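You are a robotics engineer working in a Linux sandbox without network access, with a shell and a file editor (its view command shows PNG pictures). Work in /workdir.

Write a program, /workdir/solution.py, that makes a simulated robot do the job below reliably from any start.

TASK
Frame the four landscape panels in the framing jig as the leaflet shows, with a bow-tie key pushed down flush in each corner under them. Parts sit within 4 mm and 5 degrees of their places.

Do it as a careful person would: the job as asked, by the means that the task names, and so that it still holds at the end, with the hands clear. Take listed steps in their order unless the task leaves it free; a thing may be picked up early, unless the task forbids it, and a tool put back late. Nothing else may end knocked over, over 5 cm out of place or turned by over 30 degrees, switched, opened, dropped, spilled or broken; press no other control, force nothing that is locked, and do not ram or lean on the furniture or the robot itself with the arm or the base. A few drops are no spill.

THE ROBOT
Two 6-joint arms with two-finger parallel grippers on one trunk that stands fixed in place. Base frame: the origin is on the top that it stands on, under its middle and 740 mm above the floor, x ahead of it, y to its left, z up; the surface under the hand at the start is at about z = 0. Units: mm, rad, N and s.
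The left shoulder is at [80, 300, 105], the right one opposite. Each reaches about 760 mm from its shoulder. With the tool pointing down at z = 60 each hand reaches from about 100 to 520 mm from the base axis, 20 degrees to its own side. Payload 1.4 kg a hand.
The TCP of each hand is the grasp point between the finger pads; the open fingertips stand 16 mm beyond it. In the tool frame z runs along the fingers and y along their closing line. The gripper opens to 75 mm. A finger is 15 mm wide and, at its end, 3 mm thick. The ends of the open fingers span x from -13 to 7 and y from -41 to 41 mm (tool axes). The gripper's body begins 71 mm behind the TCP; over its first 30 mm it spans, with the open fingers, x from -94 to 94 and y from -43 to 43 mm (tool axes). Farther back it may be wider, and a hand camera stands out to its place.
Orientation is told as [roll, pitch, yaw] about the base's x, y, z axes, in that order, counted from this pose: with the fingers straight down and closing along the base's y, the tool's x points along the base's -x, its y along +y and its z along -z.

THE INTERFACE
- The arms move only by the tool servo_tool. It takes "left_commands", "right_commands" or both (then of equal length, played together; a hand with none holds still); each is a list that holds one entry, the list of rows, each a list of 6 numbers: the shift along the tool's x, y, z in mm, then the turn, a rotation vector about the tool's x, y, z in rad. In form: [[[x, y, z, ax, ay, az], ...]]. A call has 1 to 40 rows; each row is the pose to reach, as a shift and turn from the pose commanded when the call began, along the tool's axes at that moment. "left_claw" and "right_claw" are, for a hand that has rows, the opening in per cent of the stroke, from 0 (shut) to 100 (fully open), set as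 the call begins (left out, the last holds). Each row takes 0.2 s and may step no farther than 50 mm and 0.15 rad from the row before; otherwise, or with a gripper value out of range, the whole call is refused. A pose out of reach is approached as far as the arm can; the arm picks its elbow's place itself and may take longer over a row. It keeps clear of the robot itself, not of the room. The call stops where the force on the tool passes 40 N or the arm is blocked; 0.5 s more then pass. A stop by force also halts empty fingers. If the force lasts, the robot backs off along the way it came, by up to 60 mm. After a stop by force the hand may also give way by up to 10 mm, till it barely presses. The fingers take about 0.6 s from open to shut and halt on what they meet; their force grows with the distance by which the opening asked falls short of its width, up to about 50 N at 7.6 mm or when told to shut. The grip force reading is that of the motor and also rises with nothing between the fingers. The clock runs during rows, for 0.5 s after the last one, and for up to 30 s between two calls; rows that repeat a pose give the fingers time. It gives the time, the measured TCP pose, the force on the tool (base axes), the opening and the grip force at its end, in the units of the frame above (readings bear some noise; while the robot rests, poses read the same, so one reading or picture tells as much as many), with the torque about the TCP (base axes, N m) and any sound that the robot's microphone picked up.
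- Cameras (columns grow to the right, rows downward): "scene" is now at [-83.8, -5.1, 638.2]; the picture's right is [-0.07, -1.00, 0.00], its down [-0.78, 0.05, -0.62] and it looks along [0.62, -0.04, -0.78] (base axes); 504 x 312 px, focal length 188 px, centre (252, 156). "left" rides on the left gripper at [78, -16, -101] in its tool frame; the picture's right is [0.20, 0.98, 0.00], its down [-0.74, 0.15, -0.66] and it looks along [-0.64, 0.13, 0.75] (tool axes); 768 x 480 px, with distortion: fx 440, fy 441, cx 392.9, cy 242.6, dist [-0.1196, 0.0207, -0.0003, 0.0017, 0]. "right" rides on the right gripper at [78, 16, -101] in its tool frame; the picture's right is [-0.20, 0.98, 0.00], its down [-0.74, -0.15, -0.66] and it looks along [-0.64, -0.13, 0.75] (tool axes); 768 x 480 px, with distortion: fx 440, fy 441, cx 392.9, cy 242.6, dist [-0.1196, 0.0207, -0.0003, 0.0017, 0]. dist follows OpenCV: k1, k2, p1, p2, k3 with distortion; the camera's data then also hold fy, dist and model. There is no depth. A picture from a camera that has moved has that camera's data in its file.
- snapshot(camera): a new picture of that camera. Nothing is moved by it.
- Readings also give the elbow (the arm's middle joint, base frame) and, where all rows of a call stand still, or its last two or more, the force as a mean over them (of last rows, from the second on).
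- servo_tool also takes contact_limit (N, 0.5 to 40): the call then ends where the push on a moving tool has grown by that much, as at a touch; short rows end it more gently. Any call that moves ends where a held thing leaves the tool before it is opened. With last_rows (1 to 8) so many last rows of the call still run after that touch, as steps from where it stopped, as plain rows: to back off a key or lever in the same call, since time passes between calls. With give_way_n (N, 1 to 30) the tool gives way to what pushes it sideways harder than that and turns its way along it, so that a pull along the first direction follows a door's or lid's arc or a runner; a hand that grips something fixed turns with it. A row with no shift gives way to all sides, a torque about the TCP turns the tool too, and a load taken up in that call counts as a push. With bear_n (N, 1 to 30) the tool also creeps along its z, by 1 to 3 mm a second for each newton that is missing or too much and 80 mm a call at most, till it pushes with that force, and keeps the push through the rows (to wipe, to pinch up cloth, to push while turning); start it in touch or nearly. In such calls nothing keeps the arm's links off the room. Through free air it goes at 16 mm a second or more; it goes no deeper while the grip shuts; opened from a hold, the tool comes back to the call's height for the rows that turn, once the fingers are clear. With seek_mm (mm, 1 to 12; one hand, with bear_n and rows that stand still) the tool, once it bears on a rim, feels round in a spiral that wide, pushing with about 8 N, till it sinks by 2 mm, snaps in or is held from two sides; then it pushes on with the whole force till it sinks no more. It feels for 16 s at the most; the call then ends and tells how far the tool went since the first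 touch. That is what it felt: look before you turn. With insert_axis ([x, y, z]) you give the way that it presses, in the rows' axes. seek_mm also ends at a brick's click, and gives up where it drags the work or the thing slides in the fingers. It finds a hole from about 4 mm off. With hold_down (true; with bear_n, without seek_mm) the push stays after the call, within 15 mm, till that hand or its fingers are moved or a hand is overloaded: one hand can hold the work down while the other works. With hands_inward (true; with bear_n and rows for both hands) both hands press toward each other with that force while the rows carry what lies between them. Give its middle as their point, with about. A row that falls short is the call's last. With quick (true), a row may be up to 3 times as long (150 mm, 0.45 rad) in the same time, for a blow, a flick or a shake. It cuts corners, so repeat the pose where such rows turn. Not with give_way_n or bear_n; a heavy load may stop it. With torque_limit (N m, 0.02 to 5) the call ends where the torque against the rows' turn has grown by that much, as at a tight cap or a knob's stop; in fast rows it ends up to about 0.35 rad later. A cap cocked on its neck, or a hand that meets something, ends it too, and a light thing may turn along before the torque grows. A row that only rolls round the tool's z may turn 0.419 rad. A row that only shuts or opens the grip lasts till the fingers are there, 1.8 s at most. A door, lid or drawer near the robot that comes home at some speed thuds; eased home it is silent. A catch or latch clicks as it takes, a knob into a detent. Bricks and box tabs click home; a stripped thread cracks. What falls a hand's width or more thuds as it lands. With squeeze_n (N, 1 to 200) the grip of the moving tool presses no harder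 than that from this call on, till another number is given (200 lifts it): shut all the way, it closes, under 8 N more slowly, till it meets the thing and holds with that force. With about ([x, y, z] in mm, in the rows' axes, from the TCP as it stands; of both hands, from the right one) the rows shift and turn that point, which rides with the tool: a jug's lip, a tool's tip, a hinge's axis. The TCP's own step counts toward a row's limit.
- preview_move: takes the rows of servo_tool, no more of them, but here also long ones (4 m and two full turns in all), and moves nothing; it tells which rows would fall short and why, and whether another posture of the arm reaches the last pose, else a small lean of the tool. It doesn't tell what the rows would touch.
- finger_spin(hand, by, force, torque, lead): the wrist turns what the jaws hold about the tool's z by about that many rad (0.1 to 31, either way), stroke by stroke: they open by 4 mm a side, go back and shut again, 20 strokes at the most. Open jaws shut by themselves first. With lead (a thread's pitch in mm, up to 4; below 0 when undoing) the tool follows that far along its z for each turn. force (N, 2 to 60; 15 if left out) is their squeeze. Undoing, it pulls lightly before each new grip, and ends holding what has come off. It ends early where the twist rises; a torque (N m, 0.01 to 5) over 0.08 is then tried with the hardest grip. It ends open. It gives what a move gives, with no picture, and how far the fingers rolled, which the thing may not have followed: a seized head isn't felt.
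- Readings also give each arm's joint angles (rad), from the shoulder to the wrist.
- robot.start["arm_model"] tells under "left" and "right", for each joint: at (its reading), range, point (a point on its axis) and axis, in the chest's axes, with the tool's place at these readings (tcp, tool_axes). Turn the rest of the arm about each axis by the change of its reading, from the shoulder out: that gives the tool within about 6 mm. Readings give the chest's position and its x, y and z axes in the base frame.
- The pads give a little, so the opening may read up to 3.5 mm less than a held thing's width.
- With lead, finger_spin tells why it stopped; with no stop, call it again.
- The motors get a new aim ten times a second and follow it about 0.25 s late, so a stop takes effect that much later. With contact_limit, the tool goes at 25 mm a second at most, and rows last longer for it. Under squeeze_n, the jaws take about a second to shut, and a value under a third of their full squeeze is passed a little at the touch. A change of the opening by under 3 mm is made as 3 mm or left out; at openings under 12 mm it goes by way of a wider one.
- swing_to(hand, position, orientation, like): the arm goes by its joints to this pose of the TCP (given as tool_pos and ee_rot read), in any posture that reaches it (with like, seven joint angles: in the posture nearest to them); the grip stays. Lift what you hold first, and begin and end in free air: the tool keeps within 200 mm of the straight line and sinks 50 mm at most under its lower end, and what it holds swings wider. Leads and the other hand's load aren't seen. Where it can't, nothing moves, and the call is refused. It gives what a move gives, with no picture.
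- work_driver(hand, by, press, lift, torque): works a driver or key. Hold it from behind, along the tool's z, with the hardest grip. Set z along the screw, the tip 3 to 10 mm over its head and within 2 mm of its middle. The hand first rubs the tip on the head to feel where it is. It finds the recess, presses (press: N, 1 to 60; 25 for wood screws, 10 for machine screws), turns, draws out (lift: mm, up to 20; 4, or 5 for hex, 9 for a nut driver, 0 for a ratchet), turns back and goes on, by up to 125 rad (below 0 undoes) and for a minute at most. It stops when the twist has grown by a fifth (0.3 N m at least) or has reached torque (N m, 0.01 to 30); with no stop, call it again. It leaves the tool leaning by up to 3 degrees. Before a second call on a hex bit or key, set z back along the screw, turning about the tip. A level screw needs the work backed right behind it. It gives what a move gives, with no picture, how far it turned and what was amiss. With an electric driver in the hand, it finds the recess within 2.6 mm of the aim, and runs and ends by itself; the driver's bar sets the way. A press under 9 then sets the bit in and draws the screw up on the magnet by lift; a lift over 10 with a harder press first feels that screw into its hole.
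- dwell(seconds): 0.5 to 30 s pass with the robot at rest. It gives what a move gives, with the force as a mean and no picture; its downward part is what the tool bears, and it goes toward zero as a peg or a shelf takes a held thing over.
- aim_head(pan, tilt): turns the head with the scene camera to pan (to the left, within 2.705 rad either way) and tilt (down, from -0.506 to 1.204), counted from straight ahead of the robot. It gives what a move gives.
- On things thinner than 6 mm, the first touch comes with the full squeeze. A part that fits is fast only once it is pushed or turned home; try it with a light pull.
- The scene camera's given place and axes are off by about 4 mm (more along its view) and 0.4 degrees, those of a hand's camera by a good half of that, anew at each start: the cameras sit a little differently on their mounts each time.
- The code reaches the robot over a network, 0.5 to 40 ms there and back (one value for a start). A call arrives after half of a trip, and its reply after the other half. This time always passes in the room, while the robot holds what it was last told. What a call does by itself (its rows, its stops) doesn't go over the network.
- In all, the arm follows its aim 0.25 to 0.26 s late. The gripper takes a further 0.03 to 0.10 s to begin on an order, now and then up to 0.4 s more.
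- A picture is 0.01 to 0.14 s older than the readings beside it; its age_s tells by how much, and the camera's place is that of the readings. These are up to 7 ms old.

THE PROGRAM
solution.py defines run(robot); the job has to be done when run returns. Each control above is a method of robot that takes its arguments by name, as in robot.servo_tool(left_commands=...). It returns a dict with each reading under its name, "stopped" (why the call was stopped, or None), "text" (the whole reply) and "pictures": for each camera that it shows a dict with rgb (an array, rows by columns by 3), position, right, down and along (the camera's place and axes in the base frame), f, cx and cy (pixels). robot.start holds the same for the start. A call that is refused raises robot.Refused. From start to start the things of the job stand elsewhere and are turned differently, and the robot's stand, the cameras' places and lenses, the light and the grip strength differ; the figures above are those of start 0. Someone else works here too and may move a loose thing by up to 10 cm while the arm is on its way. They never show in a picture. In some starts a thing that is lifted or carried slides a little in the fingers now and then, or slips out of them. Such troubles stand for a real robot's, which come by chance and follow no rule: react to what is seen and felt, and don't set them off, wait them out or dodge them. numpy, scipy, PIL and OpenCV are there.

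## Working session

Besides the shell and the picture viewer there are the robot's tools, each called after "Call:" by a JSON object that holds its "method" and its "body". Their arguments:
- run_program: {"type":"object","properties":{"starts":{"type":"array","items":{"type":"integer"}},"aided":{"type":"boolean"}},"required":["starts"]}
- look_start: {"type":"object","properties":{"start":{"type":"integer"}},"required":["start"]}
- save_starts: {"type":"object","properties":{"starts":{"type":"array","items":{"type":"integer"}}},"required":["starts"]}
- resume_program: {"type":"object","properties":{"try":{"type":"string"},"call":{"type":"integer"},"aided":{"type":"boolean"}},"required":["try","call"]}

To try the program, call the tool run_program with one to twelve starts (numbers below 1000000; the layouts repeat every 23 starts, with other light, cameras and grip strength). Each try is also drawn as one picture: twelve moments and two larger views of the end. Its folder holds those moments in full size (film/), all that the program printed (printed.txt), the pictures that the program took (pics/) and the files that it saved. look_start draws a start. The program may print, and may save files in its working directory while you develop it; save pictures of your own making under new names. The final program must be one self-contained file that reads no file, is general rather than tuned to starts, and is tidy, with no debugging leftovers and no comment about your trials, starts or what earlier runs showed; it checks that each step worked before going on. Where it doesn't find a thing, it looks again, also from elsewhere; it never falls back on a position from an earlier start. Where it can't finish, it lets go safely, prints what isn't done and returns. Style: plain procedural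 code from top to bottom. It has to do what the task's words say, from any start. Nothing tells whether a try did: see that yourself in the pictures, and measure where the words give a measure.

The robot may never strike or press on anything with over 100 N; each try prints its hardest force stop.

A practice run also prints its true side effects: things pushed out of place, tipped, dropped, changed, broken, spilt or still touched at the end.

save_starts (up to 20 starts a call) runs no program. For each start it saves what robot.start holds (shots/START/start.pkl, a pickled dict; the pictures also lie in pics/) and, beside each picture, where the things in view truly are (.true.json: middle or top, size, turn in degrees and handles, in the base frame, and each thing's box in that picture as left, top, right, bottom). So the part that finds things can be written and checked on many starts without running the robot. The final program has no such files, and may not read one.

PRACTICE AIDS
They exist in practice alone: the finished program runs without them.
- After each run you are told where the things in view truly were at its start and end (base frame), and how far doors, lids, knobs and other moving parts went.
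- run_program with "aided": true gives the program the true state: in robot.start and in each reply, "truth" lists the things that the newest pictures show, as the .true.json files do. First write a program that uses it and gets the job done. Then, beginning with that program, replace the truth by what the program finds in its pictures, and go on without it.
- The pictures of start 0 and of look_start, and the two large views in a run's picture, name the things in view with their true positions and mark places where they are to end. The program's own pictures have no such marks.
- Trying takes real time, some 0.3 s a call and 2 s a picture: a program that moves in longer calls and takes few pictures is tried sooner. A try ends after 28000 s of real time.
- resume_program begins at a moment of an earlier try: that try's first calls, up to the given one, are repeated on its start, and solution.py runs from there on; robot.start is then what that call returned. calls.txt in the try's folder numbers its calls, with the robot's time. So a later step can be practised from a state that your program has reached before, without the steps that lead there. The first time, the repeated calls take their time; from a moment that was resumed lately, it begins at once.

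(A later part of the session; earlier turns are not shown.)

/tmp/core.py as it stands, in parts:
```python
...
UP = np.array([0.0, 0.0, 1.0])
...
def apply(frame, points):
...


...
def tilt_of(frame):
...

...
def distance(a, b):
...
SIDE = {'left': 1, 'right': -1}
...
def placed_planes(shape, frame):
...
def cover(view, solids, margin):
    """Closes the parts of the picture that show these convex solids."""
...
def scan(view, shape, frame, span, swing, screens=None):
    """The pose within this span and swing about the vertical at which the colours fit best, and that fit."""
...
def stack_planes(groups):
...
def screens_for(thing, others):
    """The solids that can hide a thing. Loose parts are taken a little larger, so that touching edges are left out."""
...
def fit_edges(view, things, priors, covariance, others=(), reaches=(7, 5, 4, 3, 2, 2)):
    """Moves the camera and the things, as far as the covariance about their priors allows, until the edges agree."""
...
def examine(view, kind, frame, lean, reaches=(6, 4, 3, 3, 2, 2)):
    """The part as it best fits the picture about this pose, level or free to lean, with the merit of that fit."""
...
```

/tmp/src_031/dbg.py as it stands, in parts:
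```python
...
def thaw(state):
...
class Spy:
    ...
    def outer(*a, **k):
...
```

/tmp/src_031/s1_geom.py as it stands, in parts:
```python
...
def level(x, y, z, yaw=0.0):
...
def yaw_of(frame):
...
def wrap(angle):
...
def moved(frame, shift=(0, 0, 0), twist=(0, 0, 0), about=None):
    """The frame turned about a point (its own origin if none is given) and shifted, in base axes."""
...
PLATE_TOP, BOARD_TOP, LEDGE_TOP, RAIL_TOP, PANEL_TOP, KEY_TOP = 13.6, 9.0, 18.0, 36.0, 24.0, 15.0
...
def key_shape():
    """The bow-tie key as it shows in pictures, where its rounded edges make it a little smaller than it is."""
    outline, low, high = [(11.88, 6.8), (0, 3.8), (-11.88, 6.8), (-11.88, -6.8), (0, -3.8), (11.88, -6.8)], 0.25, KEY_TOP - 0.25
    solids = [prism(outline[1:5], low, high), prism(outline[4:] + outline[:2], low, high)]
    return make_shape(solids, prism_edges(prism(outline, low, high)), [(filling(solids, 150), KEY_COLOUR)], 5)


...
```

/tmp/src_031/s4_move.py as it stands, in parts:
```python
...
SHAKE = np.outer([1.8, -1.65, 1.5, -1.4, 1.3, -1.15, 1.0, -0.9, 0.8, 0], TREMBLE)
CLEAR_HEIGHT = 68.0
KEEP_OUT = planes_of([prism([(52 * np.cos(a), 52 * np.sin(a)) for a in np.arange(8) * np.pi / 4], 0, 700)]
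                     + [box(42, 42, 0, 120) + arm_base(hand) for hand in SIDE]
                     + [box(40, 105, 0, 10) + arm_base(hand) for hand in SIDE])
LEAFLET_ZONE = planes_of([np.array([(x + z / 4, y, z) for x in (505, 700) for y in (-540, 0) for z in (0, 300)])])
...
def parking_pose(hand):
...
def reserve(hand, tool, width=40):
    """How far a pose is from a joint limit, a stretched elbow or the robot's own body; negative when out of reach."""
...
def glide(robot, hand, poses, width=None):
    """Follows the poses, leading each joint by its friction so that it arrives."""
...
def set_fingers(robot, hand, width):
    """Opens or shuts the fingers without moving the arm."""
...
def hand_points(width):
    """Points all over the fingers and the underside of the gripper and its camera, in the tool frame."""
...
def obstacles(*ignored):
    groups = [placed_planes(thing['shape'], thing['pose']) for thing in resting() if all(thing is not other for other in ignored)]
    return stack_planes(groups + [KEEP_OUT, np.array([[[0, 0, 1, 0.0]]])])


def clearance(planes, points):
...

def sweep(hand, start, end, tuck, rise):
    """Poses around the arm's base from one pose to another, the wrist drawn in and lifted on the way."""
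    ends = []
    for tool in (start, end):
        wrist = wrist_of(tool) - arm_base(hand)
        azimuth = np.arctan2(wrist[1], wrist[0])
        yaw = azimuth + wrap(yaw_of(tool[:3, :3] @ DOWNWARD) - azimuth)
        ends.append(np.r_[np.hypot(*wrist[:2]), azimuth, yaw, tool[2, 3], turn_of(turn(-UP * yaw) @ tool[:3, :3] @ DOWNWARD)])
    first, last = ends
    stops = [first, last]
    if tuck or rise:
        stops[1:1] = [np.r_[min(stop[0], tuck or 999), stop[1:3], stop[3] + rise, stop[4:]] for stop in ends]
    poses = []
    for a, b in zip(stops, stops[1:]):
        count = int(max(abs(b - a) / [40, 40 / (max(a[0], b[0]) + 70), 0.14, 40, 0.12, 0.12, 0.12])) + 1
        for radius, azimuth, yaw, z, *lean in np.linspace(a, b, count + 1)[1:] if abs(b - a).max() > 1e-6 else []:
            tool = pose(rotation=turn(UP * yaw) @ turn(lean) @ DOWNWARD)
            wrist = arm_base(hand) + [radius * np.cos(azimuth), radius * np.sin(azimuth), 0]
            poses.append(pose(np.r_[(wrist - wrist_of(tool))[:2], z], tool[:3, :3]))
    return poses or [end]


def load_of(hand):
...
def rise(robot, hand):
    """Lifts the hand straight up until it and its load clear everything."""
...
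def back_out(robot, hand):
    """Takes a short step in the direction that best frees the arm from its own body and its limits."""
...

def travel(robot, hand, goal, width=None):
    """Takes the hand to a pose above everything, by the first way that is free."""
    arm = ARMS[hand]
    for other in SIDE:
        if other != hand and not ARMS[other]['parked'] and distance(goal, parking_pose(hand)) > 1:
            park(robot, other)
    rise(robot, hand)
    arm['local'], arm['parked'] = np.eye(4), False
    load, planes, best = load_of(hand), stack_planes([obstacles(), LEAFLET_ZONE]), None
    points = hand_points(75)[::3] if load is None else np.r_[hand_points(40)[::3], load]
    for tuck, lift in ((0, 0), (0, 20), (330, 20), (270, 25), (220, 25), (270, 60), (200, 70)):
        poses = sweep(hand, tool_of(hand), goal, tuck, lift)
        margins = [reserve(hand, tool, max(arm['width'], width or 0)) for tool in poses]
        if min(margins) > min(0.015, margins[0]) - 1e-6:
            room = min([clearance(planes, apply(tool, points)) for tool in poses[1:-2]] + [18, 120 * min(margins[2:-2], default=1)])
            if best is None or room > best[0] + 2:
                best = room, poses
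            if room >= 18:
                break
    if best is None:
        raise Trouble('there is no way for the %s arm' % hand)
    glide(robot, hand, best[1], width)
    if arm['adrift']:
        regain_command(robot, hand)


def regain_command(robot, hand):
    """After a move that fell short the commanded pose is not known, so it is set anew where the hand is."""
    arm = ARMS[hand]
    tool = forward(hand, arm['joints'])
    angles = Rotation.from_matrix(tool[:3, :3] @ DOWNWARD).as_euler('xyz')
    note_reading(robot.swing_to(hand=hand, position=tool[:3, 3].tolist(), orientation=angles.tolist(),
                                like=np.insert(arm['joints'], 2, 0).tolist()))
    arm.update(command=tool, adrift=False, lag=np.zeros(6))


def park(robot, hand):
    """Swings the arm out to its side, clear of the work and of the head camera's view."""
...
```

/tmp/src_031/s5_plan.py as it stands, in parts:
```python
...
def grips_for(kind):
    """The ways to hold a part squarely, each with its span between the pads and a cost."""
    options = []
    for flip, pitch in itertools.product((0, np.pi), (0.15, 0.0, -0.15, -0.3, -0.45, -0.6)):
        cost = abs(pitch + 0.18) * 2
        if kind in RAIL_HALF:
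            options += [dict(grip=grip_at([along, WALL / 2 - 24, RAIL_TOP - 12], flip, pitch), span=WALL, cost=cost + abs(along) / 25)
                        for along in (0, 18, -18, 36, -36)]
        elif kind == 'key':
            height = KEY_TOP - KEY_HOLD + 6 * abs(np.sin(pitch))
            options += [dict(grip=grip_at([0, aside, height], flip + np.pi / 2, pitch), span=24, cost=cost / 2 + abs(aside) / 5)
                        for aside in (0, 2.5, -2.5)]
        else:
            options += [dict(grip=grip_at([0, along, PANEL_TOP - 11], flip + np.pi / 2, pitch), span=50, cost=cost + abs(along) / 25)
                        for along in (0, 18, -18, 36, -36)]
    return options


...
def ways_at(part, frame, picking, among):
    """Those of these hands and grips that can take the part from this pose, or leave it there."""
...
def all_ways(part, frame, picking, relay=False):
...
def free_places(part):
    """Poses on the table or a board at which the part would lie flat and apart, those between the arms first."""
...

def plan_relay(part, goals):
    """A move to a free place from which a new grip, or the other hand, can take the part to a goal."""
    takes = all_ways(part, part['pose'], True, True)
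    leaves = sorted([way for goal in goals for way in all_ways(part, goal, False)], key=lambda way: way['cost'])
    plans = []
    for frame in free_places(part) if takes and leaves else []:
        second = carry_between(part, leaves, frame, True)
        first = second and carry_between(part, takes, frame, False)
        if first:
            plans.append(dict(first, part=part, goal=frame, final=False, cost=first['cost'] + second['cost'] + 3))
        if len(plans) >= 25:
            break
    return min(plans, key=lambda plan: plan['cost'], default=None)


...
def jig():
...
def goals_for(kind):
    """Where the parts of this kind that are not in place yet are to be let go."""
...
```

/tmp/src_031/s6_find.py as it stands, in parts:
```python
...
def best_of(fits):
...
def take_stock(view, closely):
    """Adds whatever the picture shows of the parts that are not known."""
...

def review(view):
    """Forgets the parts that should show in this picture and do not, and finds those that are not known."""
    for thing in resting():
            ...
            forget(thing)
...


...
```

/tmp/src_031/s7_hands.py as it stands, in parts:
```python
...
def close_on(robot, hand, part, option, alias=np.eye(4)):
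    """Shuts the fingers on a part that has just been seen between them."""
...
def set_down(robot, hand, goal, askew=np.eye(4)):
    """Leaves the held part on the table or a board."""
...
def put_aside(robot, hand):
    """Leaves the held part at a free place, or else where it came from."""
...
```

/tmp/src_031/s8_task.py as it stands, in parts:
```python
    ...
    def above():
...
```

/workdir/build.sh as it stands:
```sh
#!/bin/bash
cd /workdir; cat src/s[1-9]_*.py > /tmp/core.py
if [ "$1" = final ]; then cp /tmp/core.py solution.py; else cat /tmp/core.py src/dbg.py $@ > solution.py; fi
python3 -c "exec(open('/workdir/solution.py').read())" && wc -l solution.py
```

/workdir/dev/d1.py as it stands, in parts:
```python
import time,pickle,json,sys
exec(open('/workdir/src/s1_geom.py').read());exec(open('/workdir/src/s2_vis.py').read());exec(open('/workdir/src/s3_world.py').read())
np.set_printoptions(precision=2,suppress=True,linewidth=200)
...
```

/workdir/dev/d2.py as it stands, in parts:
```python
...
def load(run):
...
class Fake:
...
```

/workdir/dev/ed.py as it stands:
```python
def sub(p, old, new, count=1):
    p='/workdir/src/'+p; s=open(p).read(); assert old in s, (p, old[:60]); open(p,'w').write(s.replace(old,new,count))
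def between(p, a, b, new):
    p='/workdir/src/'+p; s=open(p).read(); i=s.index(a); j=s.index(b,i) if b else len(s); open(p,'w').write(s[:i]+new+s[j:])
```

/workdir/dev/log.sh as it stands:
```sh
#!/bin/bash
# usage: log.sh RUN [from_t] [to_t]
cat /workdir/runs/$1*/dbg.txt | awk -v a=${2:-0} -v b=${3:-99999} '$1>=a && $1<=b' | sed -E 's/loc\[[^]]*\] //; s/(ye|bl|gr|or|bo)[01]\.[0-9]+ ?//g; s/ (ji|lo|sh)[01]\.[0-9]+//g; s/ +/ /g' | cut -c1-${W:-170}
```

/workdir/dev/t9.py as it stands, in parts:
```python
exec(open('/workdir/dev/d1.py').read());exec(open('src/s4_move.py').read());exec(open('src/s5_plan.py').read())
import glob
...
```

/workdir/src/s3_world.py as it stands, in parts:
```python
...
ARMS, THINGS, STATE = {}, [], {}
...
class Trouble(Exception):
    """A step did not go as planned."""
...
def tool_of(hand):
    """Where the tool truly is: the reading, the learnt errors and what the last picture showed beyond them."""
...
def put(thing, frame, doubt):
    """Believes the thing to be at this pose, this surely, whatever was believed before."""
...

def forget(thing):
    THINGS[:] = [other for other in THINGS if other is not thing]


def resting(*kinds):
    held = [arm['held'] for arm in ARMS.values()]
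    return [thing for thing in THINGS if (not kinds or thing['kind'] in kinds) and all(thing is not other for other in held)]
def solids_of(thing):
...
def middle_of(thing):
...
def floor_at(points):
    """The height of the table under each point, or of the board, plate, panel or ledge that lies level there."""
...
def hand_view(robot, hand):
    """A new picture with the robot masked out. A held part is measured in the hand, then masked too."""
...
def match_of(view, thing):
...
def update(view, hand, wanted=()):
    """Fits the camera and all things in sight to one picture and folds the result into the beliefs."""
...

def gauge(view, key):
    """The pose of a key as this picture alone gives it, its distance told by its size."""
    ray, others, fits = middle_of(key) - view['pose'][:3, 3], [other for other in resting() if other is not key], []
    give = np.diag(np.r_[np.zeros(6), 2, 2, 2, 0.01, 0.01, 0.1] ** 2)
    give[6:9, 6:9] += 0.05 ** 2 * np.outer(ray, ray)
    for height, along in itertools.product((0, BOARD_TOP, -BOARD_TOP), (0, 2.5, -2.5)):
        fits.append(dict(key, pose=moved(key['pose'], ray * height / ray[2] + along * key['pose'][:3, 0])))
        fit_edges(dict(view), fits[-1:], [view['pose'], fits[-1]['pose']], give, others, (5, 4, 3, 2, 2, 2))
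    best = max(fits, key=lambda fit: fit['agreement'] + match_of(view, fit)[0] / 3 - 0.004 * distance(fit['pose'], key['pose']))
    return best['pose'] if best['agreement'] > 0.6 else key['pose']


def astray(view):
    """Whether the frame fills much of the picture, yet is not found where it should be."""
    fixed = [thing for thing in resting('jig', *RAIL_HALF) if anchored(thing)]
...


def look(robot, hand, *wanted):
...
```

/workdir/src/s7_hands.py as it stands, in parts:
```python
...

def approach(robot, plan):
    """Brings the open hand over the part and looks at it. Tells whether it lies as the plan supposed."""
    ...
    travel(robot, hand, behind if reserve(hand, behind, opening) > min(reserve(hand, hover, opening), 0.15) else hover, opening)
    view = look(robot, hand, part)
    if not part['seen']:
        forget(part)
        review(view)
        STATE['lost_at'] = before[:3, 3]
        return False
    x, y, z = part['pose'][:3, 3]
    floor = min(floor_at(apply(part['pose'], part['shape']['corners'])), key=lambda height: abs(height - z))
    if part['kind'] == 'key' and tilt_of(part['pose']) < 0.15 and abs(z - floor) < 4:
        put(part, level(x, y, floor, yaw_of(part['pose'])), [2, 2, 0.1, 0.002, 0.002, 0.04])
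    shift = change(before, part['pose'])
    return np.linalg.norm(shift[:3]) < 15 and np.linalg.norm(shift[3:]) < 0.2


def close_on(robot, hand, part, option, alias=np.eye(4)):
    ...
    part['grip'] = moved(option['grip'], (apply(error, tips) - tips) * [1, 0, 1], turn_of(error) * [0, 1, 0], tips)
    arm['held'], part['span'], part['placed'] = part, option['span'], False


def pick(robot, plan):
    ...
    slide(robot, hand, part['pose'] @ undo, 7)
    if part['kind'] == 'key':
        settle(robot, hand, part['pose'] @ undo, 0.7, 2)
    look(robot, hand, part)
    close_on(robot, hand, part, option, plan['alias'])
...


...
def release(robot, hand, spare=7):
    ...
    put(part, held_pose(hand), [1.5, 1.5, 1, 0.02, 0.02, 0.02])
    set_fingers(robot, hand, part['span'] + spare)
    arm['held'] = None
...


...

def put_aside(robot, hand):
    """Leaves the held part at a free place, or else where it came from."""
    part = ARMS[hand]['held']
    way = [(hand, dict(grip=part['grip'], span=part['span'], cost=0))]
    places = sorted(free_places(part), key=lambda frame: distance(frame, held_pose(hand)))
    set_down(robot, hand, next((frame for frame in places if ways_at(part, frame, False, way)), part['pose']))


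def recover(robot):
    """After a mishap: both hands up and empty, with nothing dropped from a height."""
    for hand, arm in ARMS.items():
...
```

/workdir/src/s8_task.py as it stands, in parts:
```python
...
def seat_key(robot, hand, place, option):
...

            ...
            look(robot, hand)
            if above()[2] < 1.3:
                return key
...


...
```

```bash
cd /workdir; ./build.sh; python3 dev/t61.py; cat dev/t67.py
```

```text
2200 solution.py
/028_start0  (7 -11 3) (1 -2 -0) | (-1 -1 -0) (8 -1 -1) | (-2 -2 -0) (6 -0 -1) [[290.0, 310.0, 9.0]]
028_start10  (2 3 0) (2 -1 0) | (2 -1 0) (-5 0 1) | (2 0 0) (-5 1 1) [[290.0, 310.0, 9.0]]
028_start11  (8 -1 1) (-4 1 0) | (-1 0 -1) (1 2 -0) | (-2 1 -0) (-1 4 -0) [[290.0, 310.0, 9.0]]
028_start12  (2 -5 0) (1 4 -0) | (-5 -2 -1) (2 -0 -1) | (-4 -2 -1) (-1 1 -0) [[290.0, 310.0, 9.0]]
028_start13  (-7 14 2) (-7 4 -0) | (1 -1 -0) (5 -11 -0) | (1 -0 -0) (4 2 -0) [[290.0, 310.0, 9.0]]
028_start19  (3 10 1) (-9 4 0) | (5 4 1) (-4 6 1) | (3 4 0) (-5 10 0) [[290.0, 310.0, 9.0]]
028_start21  (11 -7 7) (1 -1 -0) | (5 0 -1) (10 1 -0) | (6 -0 -1) (9 2 -0) [[290.0, 310.0, 9.0]]
/028_start3  (-7 7 0) (-5 1 -0) | (-0 -0 -0) (-2 -9 0) | (-2 -1 -0) (-2 -0 -0) [[290.0, 310.0, 9.0]]
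/028_start6  (5 2 2) (-0 2 -0) | (3 5 0) (-5 5 1) | (5 4 0) (-3 16 0) [[290.0, 310.0, 9.0]]
/028_start7  (-1 -6 -0) (-3 -0 -0) | (0 -2 -1) (11 7 -1) | (2 -1 -1) (8 1 -1) [[290.0, 310.0, 9.0]]
/028_start8  (7 9 0) (6 1 0) | (-5 4 -0) (-7 4 -0) | (-6 1 -0) (-7 3 -0) [[290.0, 310.0, 9.0]]
/028_start9  (6 5 -0) (-0 2 -0) | (5 -0 -1) (16 7 -1) | (8 -2 -1) (11 -0 -0) [[290.0, 310.0, 9.0]]
/031_start0  (16 -15 9) (0 -2 -0) | (-0 -4 -0) (9 -1 -1) | (-2 -2 0) (7 2 -1) [[290.0, 310.0, 9.0]]
/031_start1  (4 -8 1) (4 -6 -0) | (-6 -9 -2) (10 -5 -1) | (-7 -8 -2) (9 -6 -1) [[290.0, 310.0, 9.0]]
031_start10  (1 3 0) (2 -1 0) | (3 -0 1) (-4 -12 1) | (2 -1 0) (-6 2 1) [[290.0, 310.0, 9.0]]
031_start11  (7 -3 0) (-4 1 0) | (-1 -1 -0) (2 1 -0) | (-3 -6 -0) (-0 3 -0) [[290.0, 310.0, 9.0]]
031_start13  (-8 14 2) (-7 4 -0) | (2 -3 0) (5 -12 -0) | (1 -3 -0) (3 -0 -0) [[290.0, 310.0, 9.0]]
031_start14  (15 -2 4) (-1 -3 -0) | (-4 -2 0) (-5 -0 0) | (-4 -1 -0) (-5 2 -0) [[290.0, 310.0, 9.0]]
031_start15  (4 0 0) (1 -5 -0) | (-3 -3 -0) (7 -3 -1) | (-1 -4 -0) (8 -2 -1) [[290.0, 310.0, 9.0]]
031_start16  (12 51 11)* (-2 -6 0) | (12 51 11)* (6 -2 0) | (-8 -13 -0)* (5 -2 -0) [[290.0, 310.0, 9.0]]
031_start19  (-5 10 1) (-9 4 0) | (4 4 1) (-6 4 1) | (2 3 0) (-5 4 1) [[290.0, 310.0, 9.0]]
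/031_start2  (16 -6 -0) (5 4 1) | (-11 -4 -0) (-6 -3 -0) | (-12 -3 -1) (-7 -2 -0) [[290.0, 310.0, 9.0]]
/031_start4  (-3 5 -0)* (4 5 0) | (0 9 -0)* (17 1 -1) | (25 8 -1)* (13 2 -0) [[290.0, 310.0, 9.0]]
/031_start5  (6 4 1) (-7 5 0) | (10 -1 1) (-2 1 1) | (9 -0 1) (-2 2 1) [[290.0, 310.0, 9.0]]
exec(open('/workdir/dev/d2.py').read())
# dump candidate size fits of keys
import re
num=r'(-?\d+\.?\d*)'
out=[]
for run in sys.argv[2:]:
    L=load(run);lines=open(rundir(run)+'/dbg.txt').read().splitlines()
    groups=[];cur=None;g=None
    for l in lines:
        if 'PLAN' in l: cur=[] if 'PLAN key' in l else None;at=l;g=None
        elif 'picked' in l and cur is not None: g=[at,cur[:-1],[]];groups.append(g);cur=None
        elif ' look ' in l and cur is not None: cur.append(int(l.split()[2]))
        elif g is not None:
            m=re.search(r'held '+num+r' off\['+' '.join([num]*6)+r'\] TRUE\['+' '.join([num]*3),l)
            if m: v=np.array(m.groups(),float);g[2].append(v[9]-v[3])
            if 'aim [' in l and '10.5 ' in l.split('aim')[1]: g=None
    for at,ns,errs in groups:
        if not errs: continue
        looks=[]
        for n in ns:
            e=L[n];thaw(e['state']);hand=e['camera']
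            view=hand_view(Fake(e),hand)
            key=min([t for t in resting('key') if not t['placed']],key=lambda t:np.linalg.norm(middle_of(t)-tips_of(tool_of(hand))))
            update(view,hand,[key])
            ray,others,fits=middle_of(key)-view['pose'][:3,3],[o for o in resting() if o is not key],[]
            give = np.diag(np.r_[np.zeros(6), 2, 2, 2, 0.01, 0.01, 0.1] ** 2);give[6:9, 6:9] += 0.05 ** 2 * np.outer(ray, ray)
            for height, along in itertools.product((0, 9, -9), (0, 2.5, -2.5)):
                f=dict(key, pose=moved(key['pose'], ray * height / ray[2] + along * key['pose'][:3, 0]))
                fit_edges(dict(view), [f], [view['pose'], f['pose']], give, others, (5, 4, 3, 2, 2, 2))
                p,d=visible_edges(view,f,others);px,al,ac,_=edge_frames(view,p,d);off,clear,_=edge_offsets(view,p,d,2)
                sides=[sample(view['image'],px+s*ac*1.5) for s in (1,-1)];con=np.linalg.norm(sides[0]-sides[1],axis=1)*6/np.sqrt((sides[0]+sides[1]).mean(1)/2+10)
                fits.append([middle_of(f)[2]-middle_of(key)[2],f['agreement'],f['weakest'],match_of(view,f)[0],(clear*(abs(off)<0.5)).mean(),clarity(view,px,al,ac).mean(),np.minimum(con,30).mean()/30,np.sqrt(con).mean()/5,height,along])
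            looks.append(np.array(fits))
        out.append((run,at,np.mean(errs),looks))
pickle.dump(out,open('/tmp/t67_%s.pkl'%sys.argv[1],'wb'))
```

```bash
cd /workdir; cat > /tmp/e1.py <<'EOF'
exec(open('/workdir/dev/ed.py').read())
sub('s1_geom.py', "outline, low, high = [(11.88, 6.8), (0, 3.8), (-11.88, 6.8), (-11.88, -6.8), (0, -3.8), (11.88, -6.8)], 0.25, KEY_TOP - 0.25",
    "outline, low, high = [(11.75, 6.72), (0, 3.76), (-11.75, 6.72), (-11.75, -6.72), (0, -3.76), (11.75, -6.72)], 0.33, KEY_TOP - 0.33")
between('s3_world.py', "def gauge(view, key):", "def astray(view):", '''def gauge(view, key):
    """The pose of a key that lies flat on one of its faces as this picture alone gives it, its distance told by its size."""
    ray, fits = middle_of(key) - view['pose'][:3, 3], []
    give = np.diag(np.r_[np.zeros(6), 2, 2, 2, 0.01, 0.01, 0.1] ** 2)
    give[6:9, 6:9] += 0.05 ** 2 * np.outer(ray, ray)
    for height in (0, BOARD_TOP, -BOARD_TOP):
        fits.append(dict(key, pose=moved(key['pose'], ray * height / ray[2])))
        fit_edges(dict(view), fits[-1:], [view['pose'], fits[-1]['pose']], give,
                  [other for other in resting() if other is not key], (5, 4, 3, 2, 2, 2))
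    best = max(fits, key=lambda fit: fit['agreement'] - 0.01 * abs(fit['pose'][2, 3] - key['pose'][2, 3]))
    return best['pose'] if best['agreement'] > 0.6 and abs(key['pose'][2, :3]).max() > 0.99 else key['pose']


''')
EOF
python3 /tmp/e1.py; ./build.sh
cat > dev/t70.py <<'EOF'
exec(open('/workdir/dev/d2.py').read())
# board refit on the looks of prepare
def berr(b,tb):
    u=min(tb.values(),key=lambda u:np.linalg.norm(b[:2,3]-u['centre'][:2]))
    return '(%.0f %.0f %.0f)'%(*(b[:2,3]-u['centre'][:2]),np.degrees(wrap(4*(yaw_of(b)-np.radians(u['yaw']))))/4)+('*' if abs(wrap(2*(yaw_of(b)-np.radians(u['yaw']))))>1.5 else '')
for run in sys.argv[1:]:
    L=load(run);tb={}
    for e in L.values():
        for u in e['truth'] or []:
            if 'board' in u['name']: tb[u['name']]=u
    for n,e in L.items():
        if e['camera']=='scene' or e['state'][2]['surveyed'] or not any(t['kind']=='jig' for t in e['state'][0]): continue
        thaw(e['state']);hand=e['camera'];view=hand_view(Fake(e),hand);update(view,hand)
        for b in resting('board'):
            m,share=match_of(view,b)
            if share>0.15:
                t0=time.time()
                fits=[examine(view,'board',scan(view,b['shape'],b['pose']@level(0,0,0,yaw),60,0.2,screens_for(b,resting()))[0],0) for yaw in (0,np.pi/2)]
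                print(run[-7:],n,berr(b['pose'],tb),'seen',b['seen'],'m %.2f sh %.2f'%(m,share),' || '.join('%s mer %.2f ag %.2f w %.2f sh %.2f'%(berr(f['pose'],tb),f['merit'],f['agreement'],f['weakest'],f['share']) for f in fits),'%.1fs'%(time.time()-t0))
EOF
python3 dev/t70.py 031_start16 031_start4 031_start19
```

```text
2201 solution.py
start16 8 (-2 -6 0) seen False m 0.15 sh 0.15 (8 -6 2) mer 0.06 ag 0.01 w 0.08 sh 0.17 || (-2 15 0)* mer 0.06 ag 0.76 w 0.47 sh 0.10 0.1s
start16 8 (12 51 11)* seen False m -0.05 sh 0.15 (-13 43 0)* mer 0.10 ag 0.31 w 0.22 sh 0.70 || (-6 56 5) mer 0.05 ag 0.16 w 0.16 sh 0.69 0.1s
start16 12 (-2 -2 -0) seen True m 0.48 sh 0.22 (49 2 1) mer 0.23 ag 0.42 w 0.31 sh 0.82 || (-21 -12 0)* mer 0.18 ag 0.73 w 0.60 sh 0.58 0.1s
start16 14 (4 -2 0) seen True m 0.54 sh 0.32 (4 -2 0) mer 0.55 ag 0.88 w 0.91 sh 0.32 || (-6 -12 0)* mer 0.52 ag 0.87 w 0.92 sh 0.29 0.1s
start16 16 (6 -2 0) seen True m 0.51 sh 0.21 (18 -1 1) mer 0.04 ag 0.24 w 0.19 sh 0.36 || (6 -11 1)* mer 0.06 ag 0.22 w 0.10 sh 0.44 0.1s
start16 19 (12 51 11)* seen False m 0.18 sh 0.16 (22 -1 8)* mer 0.07 ag 0.12 w 0.14 sh 0.33 || (2 2 -0) mer 0.25 ag 0.81 w 0.67 sh 0.27 0.1s
start16 21 (6 -1 0) seen True m 0.46 sh 0.29 (5 -1 0) mer 0.26 ag 0.71 w 0.77 sh 0.47 || (-4 -11 0)* mer 0.19 ag 0.60 w 0.71 sh 0.45 0.1s
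start16 23 (6 -1 0) seen True m 0.51 sh 0.18 (6 -1 0) mer 0.31 ag 0.85 w 0.91 sh 0.28 || (-4 -21 0)* mer 0.27 ag 0.68 w 0.65 sh 0.34 0.1s
start16 25 (12 51 11)* seen False m 0.10 sh 0.29 (-9 30 0)* mer 0.21 ag 0.45 w 0.15 sh 0.46 || (0 40 0) mer 0.20 ag 0.44 w 0.14 sh 0.47 0.1s
start16 27 (12 51 11)* seen False m 0.14 sh 0.35 (-9 37 0)* mer 0.19 ag 0.43 w 0.33 sh 0.69 || (0 48 0) mer 0.20 ag 0.52 w 0.25 sh 0.65 0.1s
start16 29 (12 51 11)* seen False m 0.19 sh 0.30 (-8 8 0)* mer 0.38 ag 0.69 w 0.71 sh 0.64 || (-0 42 1) mer 0.12 ag 0.37 w 0.20 sh 0.55 0.1s
start16 31 (12 51 11)* seen False m 0.10 sh 0.23 (-11 59 -0)* mer 0.19 ag 0.54 w 0.18 sh 0.40 || (-0 50 -0) mer 0.16 ag 0.54 w 0.17 sh 0.40 0.1s
_start4 8 (-3 5 -0)* seen False m 0.01 sh 0.31 (-1 33 -3)* mer -0.00 ag 0.39 w 0.34 sh 0.58 || (24 46 5) mer 0.01 ag 0.32 w 0.32 sh 0.67 0.1s
_start4 12 (20 9 -0) seen True m 0.43 sh 0.18 (67 11 -0) mer 0.17 ag 0.43 w 0.13 sh 0.80 || (16 -6 -1)* mer 0.08 ag 0.44 w 0.20 sh 0.58 0.1s
_start4 14 (16 7 -1) seen True m 0.51 sh 0.25 (16 7 -1) mer 0.40 ag 0.79 w 0.85 sh 0.29 || (6 -3 -1)* mer 0.36 ag 0.78 w 0.85 sh 0.22 0.1s
_start4 16 (20 -4 -2) seen True m 0.50 sh 0.24 (23 -6 -3) mer 0.19 ag 0.33 w 0.32 sh 0.36 || (16 5 -2)* mer 0.15 ag 0.14 w 0.09 sh 0.38 0.1s
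_start4 19 (-3 5 -0)* seen False m -0.01 sh 0.27 (-16 8 2)* mer 0.07 ag 0.28 w 0.24 sh 0.33 || (-26 4 -1) mer 0.13 ag 0.68 w 0.33 sh 0.26 0.1s
_start4 21 (17 -1 -1) seen True m 0.54 sh 0.27 (17 -0 -1) mer 0.28 ag 0.71 w 0.79 sh 0.49 || (7 -10 -1)* mer 0.26 ag 0.63 w 0.72 sh 0.47 0.1s
_start4 25 (-3 5 -0)* seen False m 0.30 sh 0.54 (-0 9 1)* mer 0.27 ag 0.58 w 0.40 sh 0.76 || (15 2 1) mer 0.18 ag 0.38 w 0.26 sh 0.72 0.1s
_start4 27 (-3 5 -0)* seen False m 0.42 sh 0.50 (1 9 -0)* mer 0.38 ag 0.62 w 0.49 sh 0.63 || (7 -1 -0) mer 0.36 ag 0.61 w 0.48 sh 0.57 0.1s
_start4 29 (0 9 -0)* seen True m 0.58 sh 0.33 (9 9 -0)* mer 0.28 ag 0.33 w 0.11 sh 0.33 || (10 -1 -0) mer 0.38 ag 0.66 w 0.57 sh 0.32 0.1s
start19 8 (-5 10 1) seen False m 0.06 sh 0.19 (17 -11 14) mer 0.03 ag 0.25 w 0.31 sh 0.52 || (-16 53 3)* mer 0.03 ag 0.11 w 0.10 sh 0.59 0.1s
start19 10 (-8 1 0) seen True m 0.56 sh 0.23 (-7 2 -0) mer 0.22 ag 0.53 w 0.58 sh 0.60 || (-8 -9 0)* mer 0.13 ag 0.53 w 0.19 sh 0.69 0.1s
start19 12 (-9 2 0) seen True m 0.53 sh 0.29 (-12 2 0) mer 0.27 ag 0.79 w 0.45 sh 0.58 || (8 -8 0)* mer 0.23 ag 0.70 w 0.19 sh 0.80 0.1s
start19 14 (-9 2 0) seen True m 0.54 sh 0.38 (-9 -1 0) mer 0.43 ag 0.80 w 0.39 sh 0.43 || (-22 -6 2)* mer 0.24 ag 0.17 w 0.17 sh 0.34 0.1s
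start19 16 (-8 2 0) seen True m 0.45 sh 0.25 (-8 -12 0) mer 0.32 ag 0.80 w 0.81 sh 0.40 || (-8 -2 0)* mer 0.09 ag 0.22 w 0.10 sh 0.43 0.1s
start19 19 (-1 4 1) seen True m 0.40 sh 0.20 (-0 4 1) mer 0.21 ag 0.80 w 0.68 sh 0.32 || (3 -6 1)* mer 0.14 ag 0.68 w 0.34 sh 0.35 0.1s
start19 21 (-7 2 0) seen True m 0.53 sh 0.30 (-4 5 2) mer 0.26 ag 0.36 w 0.37 sh 0.43 || (-21 -8 0)* mer 0.36 ag 0.72 w 0.78 sh 0.45 0.1s
start19 25 (5 8 1) seen True m 0.43 sh 0.36 (4 7 2) mer 0.26 ag 0.36 w 0.34 sh 0.44 || (-9 17 2)* mer 0.25 ag 0.31 w 0.31 sh 0.46 0.1s
start19 27 (4 6 1) seen True m 0.51 sh 0.44 (4 6 1) mer 0.30 ag 0.57 w 0.71 sh 0.73 || (3 15 1)* mer 0.17 ag 0.44 w 0.23 sh 0.78 0.1s
start19 29 (5 3 1) seen True m 0.59 sh 0.38 (5 2 1) mer 0.47 ag 0.89 w 0.88 sh 0.60 || (-6 12 1)* mer 0.35 ag 0.62 w 0.54 sh 0.61 0.1s
start19 31 (4 4 1) seen True m 0.52 sh 0.28 (4 4 1) mer 0.38 ag 0.76 w 0.74 sh 0.39 || (1 13 2)* mer 0.29 ag 0.39 w 0.17 sh 0.40 0.1s
```

```bash
cd /workdir; W=150 dev/log.sh 031_start16 500 600 | cut -c1-150; python3 - <<'EOF'
import glob,re
for d in sorted(glob.glob('/workdir/runs/031*')):
    L=open(d+'/dbg.txt').read().splitlines();out=[];cur=[]
    for l in L:
        m=re.match(r'\s*\S+\s+ease \[([^]]*)\] F \[([^]]*)\]',l)
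        if m: cur.append(float(m[1].split()[2]))
        elif ('DONE' in l or 'PRINT' in l) and cur: out.append(len(cur)-3);cur=[]
    print(d[-11:],out)
EOF
```

```text
 501.9 ease [1.4 -0.3 14.3 -0.1 -0.4 0.1] aim [0.5 -0.5 10.5 -0.0 -0.0 0.0] F [0.5 1.8 5.4]
 504.1 ease [0.4 2.7 9.3 0.4 -0.1 -0.1] aim [-0.0 -0.0 11.8 -0.0 -0.0 0.0] F [ 0.6 0. -0.6]
 504.1 look 285 r | held 0.43 off[-0.3 1.6 9.1 0.4 0.0 -0.3] TRUE[-1.4 0.9 8.9 t0 y0]
 507.2 ease [-0.3 2.4 6.4 0.2 0.0 -0.1] aim [-0.0 -0.0 6.6 -0.0 -0.0 0.0] F [-2.5 -1.9 1.9]
 507.2 look 287 r | held 0.40 off[-0.4 1.7 6.8 0.2 0.0 -0.1] TRUE[-0.7 1.7 6.9 t1 y0]
 513.4 ease [0.9 0.5 1.9 -0.0 -0.2 -0.1] F [1.8 0.5 1. ]
 515.5 ease [1.7 0.5 3.0 0.0 -0.5 -0.1] F [1.7 0.8 1.5]
 517.7 ease [1.2 0.1 1.8 -0.0 -0.2 -0.2] F [-1.6 0.1 0.3]
 519.8 ease [-1.4 0.5 -0.6 -0.0 0.2 -0.3] F [2.1 1.3 2.6]
 519.8 look 295 r
 522.6 look 298 r TRUE[-0.7 1.7 -0.1 t0 y-1] | off[-0.2 0.0 0.0 -0.0 -0.0 -0.0]
 522.6 DONE key 2 call 298
 522.6 PLAN key [191. 335.] left final [252. -39.] pitch 0 cost 2.8 open 42
 531.7 look 301 l ke0.86
 538.0 look 305 l ke0.87
 544.4 look 309 l ke0.80
 547.4 look 312 l | held 0.60
 547.4 picked w 23.0 grip err [0.0 0.5 0.1 -0.0 -0.0 0.0]
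 552.2 look 314 l | held 0.65 off[-0.3 0.3 51.2 0.4 -0.2 0.1]
 558.5 look 317 l | held 0.67 off[-4.9 1.2 20.7 11.4 6.6 0.1] TRUE[-4.2 -0.5 21.9 t13 y1]
 561.5 look 319 l | held 0.72 off[-3.0 2.4 20.3 11.6 6.5 0.1] TRUE[-2.1 0.2 20.9 t13 y1]
 564.4 ease [-2.1 2.5 14.5 11.3 6.2 -0.1] aim [-2.9 2.7 15.2 11.5 6.3 0.0] F [ 0.7 -0.9 1.5]
 566.9 ease [1.7 -1.2 14.6 11.5 6.2 -0.1] aim [1.1 -1.3 15.2 11.5 6.3 0.0] F [0.9 0.8 1. ]
 570.0 ease [1.4 -2.2 12.9 -0.1 -0.2 -0.2] aim [0.5 -0.5 10.5 0.0 0.0 0.0] F [-0.1 1.9 0.8]
 572.2 ease [-0.2 0.2 7.7 -0.2 0.3 -0.2] aim [0.0 -0.0 10.4 0.0 0.0 0.0] F [ 0. 0.1 -0.1]
 572.2 look 324 l | held 0.56 off[-0.2 0.7 7.8 -0.2 0.2 -0.1] TRUE[-0.7 0.2 8.9 t1 y0]
 578.3 ease [1.0 0.1 0.7 0.0 0.0 -0.2] F [-3.6 4.2 -2. ]
 580.4 ease [0.7 0.1 0.7 -0.1 0.0 -0.1] F [ 0.4 -0.3 -1.1]
 582.5 ease [0.5 0.2 1.3 -0.1 0.0 -0.1] F [0.2 0.6 0.4]
 584.7 ease [0.4 -0.4 1.6 -0.2 -0.1 -0.3] F [0.1 0.5 2.5]
 584.7 look 332 l 
 587.2 ease [1.3 -0.4 1.4 0.0 0.0 -0.2] F [ 0.4 -0.6 8.4]
 587.2 look 334 l 
 589.7 ease [0.3 0.1 1.1 -0.1 -0.1 -0.4] F [-0.9 2.3 13.3]
 589.7 look 336 l 
 592.1 ease [0.7 -0.3 1.3 -0.3 -0.4 -0.5] F [-0.8 0.8 18.5]
 592.1 look 338 l 
 594.6 ease [1.6 0.2 1.0 -0.1 -0.2 -0.2] F [-0.5 1.8 25.4]
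 594.6 look 340 l 
 594.6 PRINT the key does not go down flush
/031_start0 [1, 1, 1]
/031_start1 [1, 1, 1, 1]
031_start10 [1, 3, 1, 1]
031_start11 [1, 1, 1, 1]
031_start13 [1, 1, 2, 1]
031_start14 [1, 1, 1, 2]
031_start15 [1, 1, 3, 1]
031_start16 [1, 5, 1, 5]
031_start19 [1, 5, 1]
/031_start2 [1, 1, 1, 1]
/031_start4 [1, 1, 1, 1]
/031_start5 [1, 1, 3, 1]
```

```bash
cd /workdir; cat > /tmp/e2.py <<'EOF'
exec(open('/workdir/dev/ed.py').read())
# key height from its size
sub('s7_hands.py', """    x, y, z = part['pose'][:3, 3]
    floor = min(floor_at(apply(part['pose'], part['shape']['corners'])), key=lambda height: abs(height - z))
    if part['kind'] == 'key' and tilt_of(part['pose']) < 0.15 and abs(z - floor) < 4:
        put(part, level(x, y, floor, yaw_of(part['pose'])), [2, 2, 0.1, 0.002, 0.002, 0.04])
""", """    if part['kind'] == 'key':
        lay_flat(view, part)
""")
sub('s7_hands.py', "def approach(robot, plan):", '''def lay_flat(view, key):
    """Sets a key that lies on one of its faces exactly on the floor that its size in the picture speaks for."""
    frame = gauge(view, key)
    face = abs(frame[2, :3]).argmax()
    normal = frame[:3, face] * np.sign(frame[2, face])
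    frame = moved(frame, twist=np.cross(normal, UP), about=apply(frame, KEY_TOP / 2 * UP))
    corners, ray = apply(frame, key['shape']['corners']), frame[:3, 3] - view['pose'][:3, 3]
    drop = min(np.r_[0, BOARD_TOP, floor_at(corners)] + 0.3 - corners[:, 2].min(), key=abs)
    if normal[2] > 0.989 and abs(drop) < 4.6:
        put(key, moved(frame, ray * drop / ray[2]), [2, 2, 0.1] + [0.002 if face == 2 else 0.03] * 2 + [0.04])


def approach(robot, plan):''')
sub('s7_hands.py', """    look(robot, hand, part)
    close_on(robot, hand, part, option, plan['alias'])
""", """    view = look(robot, hand, part)
    if part['kind'] == 'key':
        frame = gauge(view, part)
        part['pose'] = frame if distance(frame, part['pose']) < 5.5 else part['pose']
    close_on(robot, hand, part, option, plan['alias'])
""")
sub('s3_world.py', "return best['pose'] if best['agreement'] > 0.6 and abs(key['pose'][2, :3]).max() > 0.99 else key['pose']",
    "return best['pose'] if best['agreement'] > 0.6 and abs(key['pose'][2, :3]).max() > 0.989 else key['pose']")
# grips
sub('s5_plan.py', """    for flip, pitch in itertools.product((0, np.pi), (0.15, 0.0, -0.15, -0.3, -0.45, -0.6)):""",
"""    for flip, pitch in itertools.product((0, np.pi), (0.45, 0.3) * (kind == 'key') + (0.15, 0.0, -0.15, -0.3, -0.45, -0.6)):""")
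# lenient floors
sub('s4_move.py', """    groups = [placed_planes(thing['shape'], thing['pose']) for thing in resting() if all(thing is not other for other in ignored)]
    return stack_planes(groups + [KEEP_OUT, np.array([[[0, 0, 1, 0.0]]])])
""", """    \"\"\"What the hand must keep clear of. It may come nearer to the table and the boards than to anything else.\"\"\"
    groups = [placed_planes(thing['shape'], thing['pose']) + [0, 0, 0, 2 * (thing['kind'] == 'board')]
              for thing in resting() if all(thing is not other for other in ignored)]
    return stack_planes(groups + [KEEP_OUT, np.array([[[0, 0, 1, 2.0]]])])
""")
# travel
sub('s4_move.py', """def sweep(hand, start, end, tuck, rise):
    \"\"\"Poses around the arm's base from one pose to another, the wrist drawn in and lifted on the way.\"\"\"""",
"""def sweep(hand, start, end, nearest, farthest, rise):
    \"\"\"Poses around the arm's base from one pose to another, the wrist lifted and kept between two radii on the way.\"\"\"""")
sub('s4_move.py', """    if tuck or rise:
        stops[1:1] = [np.r_[min(stop[0], tuck or 999), stop[1:3]""", """    if rise:
        stops[1:1] = [np.r_[np.clip(stop[0], nearest, farthest), stop[1:3]""")
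between('s4_move.py', "def travel(robot, hand, goal, width=None):", "def regain_command", '''def free_way(hand, goal, width):
    """The most direct way to a pose that leaves room all along, or else the roomiest."""
    load, planes, best = load_of(hand), stack_planes([obstacles(), LEAFLET_ZONE]), (-np.inf, None)
    points = hand_points(75)[::3] if load is None else np.r_[hand_points(40)[::3], load]
    for detour in DETOURS:
        poses = sweep(hand, tool_of(hand), goal, *detour)
        margins = [reserve(hand, tool, width) for tool in poses]
        if min(margins) > min(0.015, margins[0]) - 1e-6:
            room = min([clearance(planes, apply(tool, points)) for tool in poses[1:-2]] + [18, 120 * min(margins[2:-2], default=1)])
            if room > best[0] + 2:
                best = room, poses
            if room >= 18:
                break
    return best[1]


def travel(robot, hand, goal, width=None):
    """Takes the hand to a pose above everything."""
    arm = ARMS[hand]
    for other in SIDE:
        if other != hand and not ARMS[other]['parked'] and distance(goal, parking_pose(hand)) > 1:
            park(robot, other)
    rise(robot, hand)
    arm['local'], arm['parked'] = np.eye(4), False
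    for _ in range(3):
        poses = free_way(hand, goal, max(arm['width'], width or 0))
        if poses or reserve(hand, tool_of(hand), 75) > 0.2:
            break
        back_out(robot, hand)
    if not poses:
        raise Trouble('there is no way for the %s arm' % hand)
    glide(robot, hand, poses, width)
    if arm['adrift']:
        regain_command(robot, hand)


''')
sub('s4_move.py', "CLEAR_HEIGHT = 68.0\n", """CLEAR_HEIGHT = 68.0
DETOURS = [(0, 999, 0), (0, 999, 20), (0, 330, 20), (0, 270, 25), (0, 220, 25), (260, 330, 20), (300, 300, 25), (0, 270, 60), (0, 200, 70)]
""")
# put aside
sub('s5_plan.py', """def plan_relay(part, goals):
    \"\"\"A move to a free place from which a new grip, or the other hand, can take the part to a goal.\"\"\"
    takes = all_ways(part, part['pose'], True, True)
""", """def plan_relay(part, goals, takes=None):
    \"\"\"A move to a free place from which a new grip, or the other hand, can take the part to a goal.\"\"\"
    takes = takes or all_ways(part, part['pose'], True, True)
""")
between('s7_hands.py', "def put_aside(robot, hand):", "def recover", '''def put_aside(robot, hand):
    """Leaves the held part where it can be taken well again, or at any free place, or else where it came from."""
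    part = ARMS[hand]['held']
    option = dict(part['option'], grip=part['grip'])
    plan = plan_relay(part, goals_for(part['kind']), [dict(hand=hand, option=option, cost=0)])
    places = [plan['goal']] if plan else (frame for frame in free_places(part) if ways_at(part, frame, False, [(hand, option)]))
    set_down(robot, hand, next(iter(places), part['pose']), option.get('askew', np.eye(4)))


''')
sub('s7_hands.py', "arm['held'], part['span'], part['placed'] = part, option['span'], False", "arm['held'], part['option'], part['placed'] = part, option, False")
sub('s7_hands.py', "set_fingers(robot, hand, part['span'] + spare)", "set_fingers(robot, hand, part['option']['span'] + spare)")
# board refit
sub('s6_find.py', """            forget(thing)
    take_stock(view, True)
""", """            forget(thing)
    for board in resting('board'):
        if not board['seen'] and match_of(view, board)[1] > 0.15:
            refit(view, board)
    take_stock(view, True)
""")
sub('s6_find.py', "def review(view):", '''def refit(view, board):
    """Looks farther off, and at right angles too, for a board that is not where it was believed to be."""
    rest = dict(view)
    cover(rest, solids_of(jig()), 3)
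    frames = [scan(rest, board['shape'], board['pose'] @ level(0, 0, 0, yaw), 60, 0.2)[0] for yaw in (0, np.pi / 2)]
    fit = best_of(examine(rest, 'board', frame, 0) for frame in frames)
    if fit['merit'] > 0.2 and min(fit['agreement'], fit['weakest']) > 0.6:
        put(board, level(*fit['pose'][:2, 3], 0, yaw_of(fit['pose'])), [10, 10, 0.05, 0.0005, 0.0005, 0.04])


def review(view):''')
sub('s8_task.py', "if above()[2] < 1.3:", "if above()[2] < 1.1 + force / 14:")
EOF
python3 /tmp/e2.py; grep -n "span'\]" src/*.py | head -20; ./build.sh
cat > dev/t71.py <<'EOF'
exec(open('/workdir/dev/d2.py').read())
def berr(b,tb):
    u=min(tb.values(),key=lambda u:np.linalg.norm(b[:2,3]-u['centre'][:2]))
    return '(%.0f %.0f %.0f)'%(*(b[:2,3]-u['centre'][:2]),np.degrees(wrap(4*(yaw_of(b)-np.radians(u['yaw']))))/4)+('*' if abs(wrap(2*(yaw_of(b)-np.radians(u['yaw']))))>1.5 else '')
for run in sys.argv[1:]:
    L=load(run);tb={}
    for e in L.values():
        for u in e['truth'] or []:
            if 'board' in u['name']: tb[u['name']]=u
    for n,e in L.items():
        if e['camera']=='scene' or e['state'][2]['surveyed'] or not any(t['kind']=='jig' for t in e['state'][0]): continue
        thaw(e['state']);hand=e['camera'];view=hand_view(Fake(e),hand);update(view,hand)
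        for b in resting('board'):
            if not b['seen'] and match_of(view,b)[1]>0.15:
                p=b['pose'];refit(view,b)
                if b['pose'] is not p: print(run,n,berr(p,tb),'->',berr(b['pose'],tb))
EOF
python3 dev/t71.py $(ls runs | grep 031_ | head -6) & python3 dev/t71.py $(ls runs | grep 031_ | tail -6); wait
```

```text
src/s5_plan.py:64:    margin = reserve(hand, tool, option['span'] + 15) if tool[2, 2] < (-0.6 if 'askew' in option and kind != 'key' else -0.75) else -1
src/s5_plan.py:74:        points = apply(tool, hand_points(option['span'] + spare))
src/s5_plan.py:77:            return cost + picking * (18 - spare) / 8 + 2 * (clearance(LEAFLET_ZONE, points) < 5), option['span'] + spare
src/s7_hands.py:57:    if not (5 if 'askew' in option else option['span'] - 5) < arm['width'] < option['span'] + 2:
src/s7_hands.py:99:    set_fingers(robot, hand, part['option']['span'] + spare)
2241 solution.py
031_start14 19 (15 -2 4) -> (9 -1 -3)
031_start16 29 (12 51 11)* -> (2 -4 0)
031_start16 31 (12 51 11)* -> (-10 9 0)*
```

```bash
cd /workdir; W=1500 python3 dev/ev.py 031_start19 031_start16; W=150 dev/log.sh 031_start19 440 470 | cut -c1-150;  W=150 dev/log.sh 031_start19 510 600 | cut -c1-150
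```

```text
031_start19 91:lo(318,-364)R9 =1#74 152:lo(312,69)R17 =2#118 217:sh(472,208)L17 =1#160 285:sh(438,-516)R9 =2#192 339:ke(187,-480)R26 =1#224 391:ke(168,-635)R26 =1#226 395:ke(158,-620)R26 !FLUSH 465:ke(175,135)R0 =2#302 !NOWAY 522:ke(377,-25)R86>relay =2#306 !NOWAY 539:ke(135,277)L23>relay !UNSEEN 569:ke(378,-27)R91>relay =2#320 583:ke(385,-8)L129>relay =2#323 621:ke(381,-19)L129>relay =2#331 662:ke(131,274)L32>relay =2#339 680:ke(391,-33)R88>relay =2#342 696:ke(398,-17)L51>relay =2#345 735:ke(395,-25)L51>relay =2#353 778:ke(377,-26)R88>relay !MISS 804:ke(378,-25)L88>relay !MISS !NOWAY 837:ke(379,-29)L89>relay =2#388 891:ke(392,-33)R79>relay =2#401 !NOWAY 927:ke(379,-28)R86>relay =2#411 !NOWAY 976:ke(378,-25)L97>relay !a pose is out of reach 987:ke(378,-27)R103>relay =2#429 1013:ke(379,-27)L90>relay !MISS 1051:ke(378,-27)R103>relay =2#453 1083:ke(375,-20)L119>relay =2#462 1120:ke(393,-26)R52>relay =2#468 1164:ke(374,-22)L119>relay =2#479 1216:ke(375,-23)R116>relay =2#493 1268:ke(379,-28)R26>relay =2#505 !the key parts could not all be placed !Not placed: 2 x key, 1 x green, 1 x yellow, 1 x orange, 1 x blue
031_start16 88:lo(293,-397)R9 =1#63 136:lo(310,76)R17 =2#108 203:sh(429,232)L17 =1#139 256:sh(418,-548)R26>relay =1#158 297:sh(135,-98)R0 =2#183 334:ke(128,-20)R26 =1#215 384:ke(160,-534)R0 !FLUSH 455:ke(189,-458)R26 =2#298 522:ke(191,335)L0 !FLUSH 611:ke(244,-47)R0>relay !MISS 643:ke(260,-275)L50>relay =2#362 685:ke(258,-277)R124>relay =2#369 710:ke(258,-277)R124>relay =2#376 732:ke(258,-277)R124>relay =2#383 758:ke(259,-265)R26 =2#392 !NOWAY !NOTFOUND !NOWAY 894:ke(244,-47)L11>relay !MISS 933:ke(239,-45)R0>relay !MISS 980:ke(254,-48)R9 =2#474 !NOWAY 995:ke(245,-47)R26 =2#480 1008:ke(244,-47)R34 =2#485 1022:ke(244,-47)R34 =2#490 1037:ke(244,-48)R26>relay =2#495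 1056:ke(244,-48)R34 =2#500 1071:ke(244,-48)R34 =2#505 1086:ke(243,-48)R26>relay =2#510 1105:ke(244,-48)R34 =2#515 1119:ke(244,-48)R34 =2#520 1133:ke(244,-48)R34 =2#525 1148:ke(244,-48)R34 =2#530 1163:ke(244,-48)R34 =2#535 1177:ke(243,-48)R26>relay =2#540 1196:ke(244,-48)R34 =2#545 1211:ke(244,-48)R34 =2#550 !the key parts could not all be placed !Not placed: 2 x key, 1 x green, 1 x yellow, 1 x orange, 1 x blue
 441.1 ease [-1.1 0.2 4.2 0.0 0.0 0.0] F [1.3 1.4 1.8]
 443.2 ease [-1.2 -0.0 3.4 -0.1 0.1 0.2] F [-1.2 -2. 3.7]
 443.2 look 255 r 
 445.5 ease [-1.9 -1.6 3.1 -0.0 0.4 -0.1] F [-2. -2.5 6.9]
 445.5 look 257 r 
 447.9 ease [-3.7 0.1 3.1 -0.1 0.6 0.3] F [ 0.3 0.7 15.1]
 447.9 look 259 r 
 450.2 ease [-3.1 -2.2 2.6 -0.4 0.7 0.1] F [-1.5 0. 20.4]
 450.2 look 261 r 
 452.5 ease [-5.3 -1.9 -2.7 -0.8 1.2 0.4] F [-0.1 -1.3 24. ]
 452.5 look 263 r 
 452.5 PRINT the key does not go down flush
 455.5 look 266 r 
 460.2 look 268 r 
 465.1 look 270 r 
 465.1 PLAN key [175. 135.] right final [245. -35.] pitch 0 cost 1.1 open 42
 510.5 ease [-0.3 -1.3 0.1 -0.2 -0.0 0.3] F [-0.6 0.4 -0.2]
 512.6 ease [-0.6 -1.4 1.2 -0.6 -0.2 0.1] F [0.2 0.6 4.4]
 512.6 look 299 r ke0.58
 515.5 look 302 r TRUE[0.7 0.2 -0.1 t0 y0] | off[0.0 0.0 -0.0 0.0 0.0 -0.0]
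 515.5 DONE key 2 call 302
 515.5 PRINT there is no way to move the key part as it seems to lie
 522.0 look 304 r 
 522.0 PLAN key [377. -25.] right relay [160. 0.] pitch 86 cost 20.4 open 23.600492605199644
 529.7 look 306 r TRUE[-0.7 -6.8 13.9 t94 y-66]
 529.7 DONE key 2 call 306
 529.7 PRINT there is no way to move the key part as it seems to lie
 539.6 look 308 r 
 539.6 PLAN key [135. 277.] left relay [135. 0.] pitch 23 cost 9.7 open 31.22740867179757
 560.3 look 312 l ke0.85
 567.1 look 316 l 
 567.1 PRINT the key part cannot be seen from close by
 569.0 PLAN key [378. -27.] right relay [160. 0.] pitch 91 cost 21.3 open 22.000008751640575
 583.4 look 320 r ke0.53 
 583.4 DONE key 2 call 320
 583.4 PLAN key [385. -8.] left relay [135. 0.] pitch 129 cost 7.3 open 42.59007408484959
```

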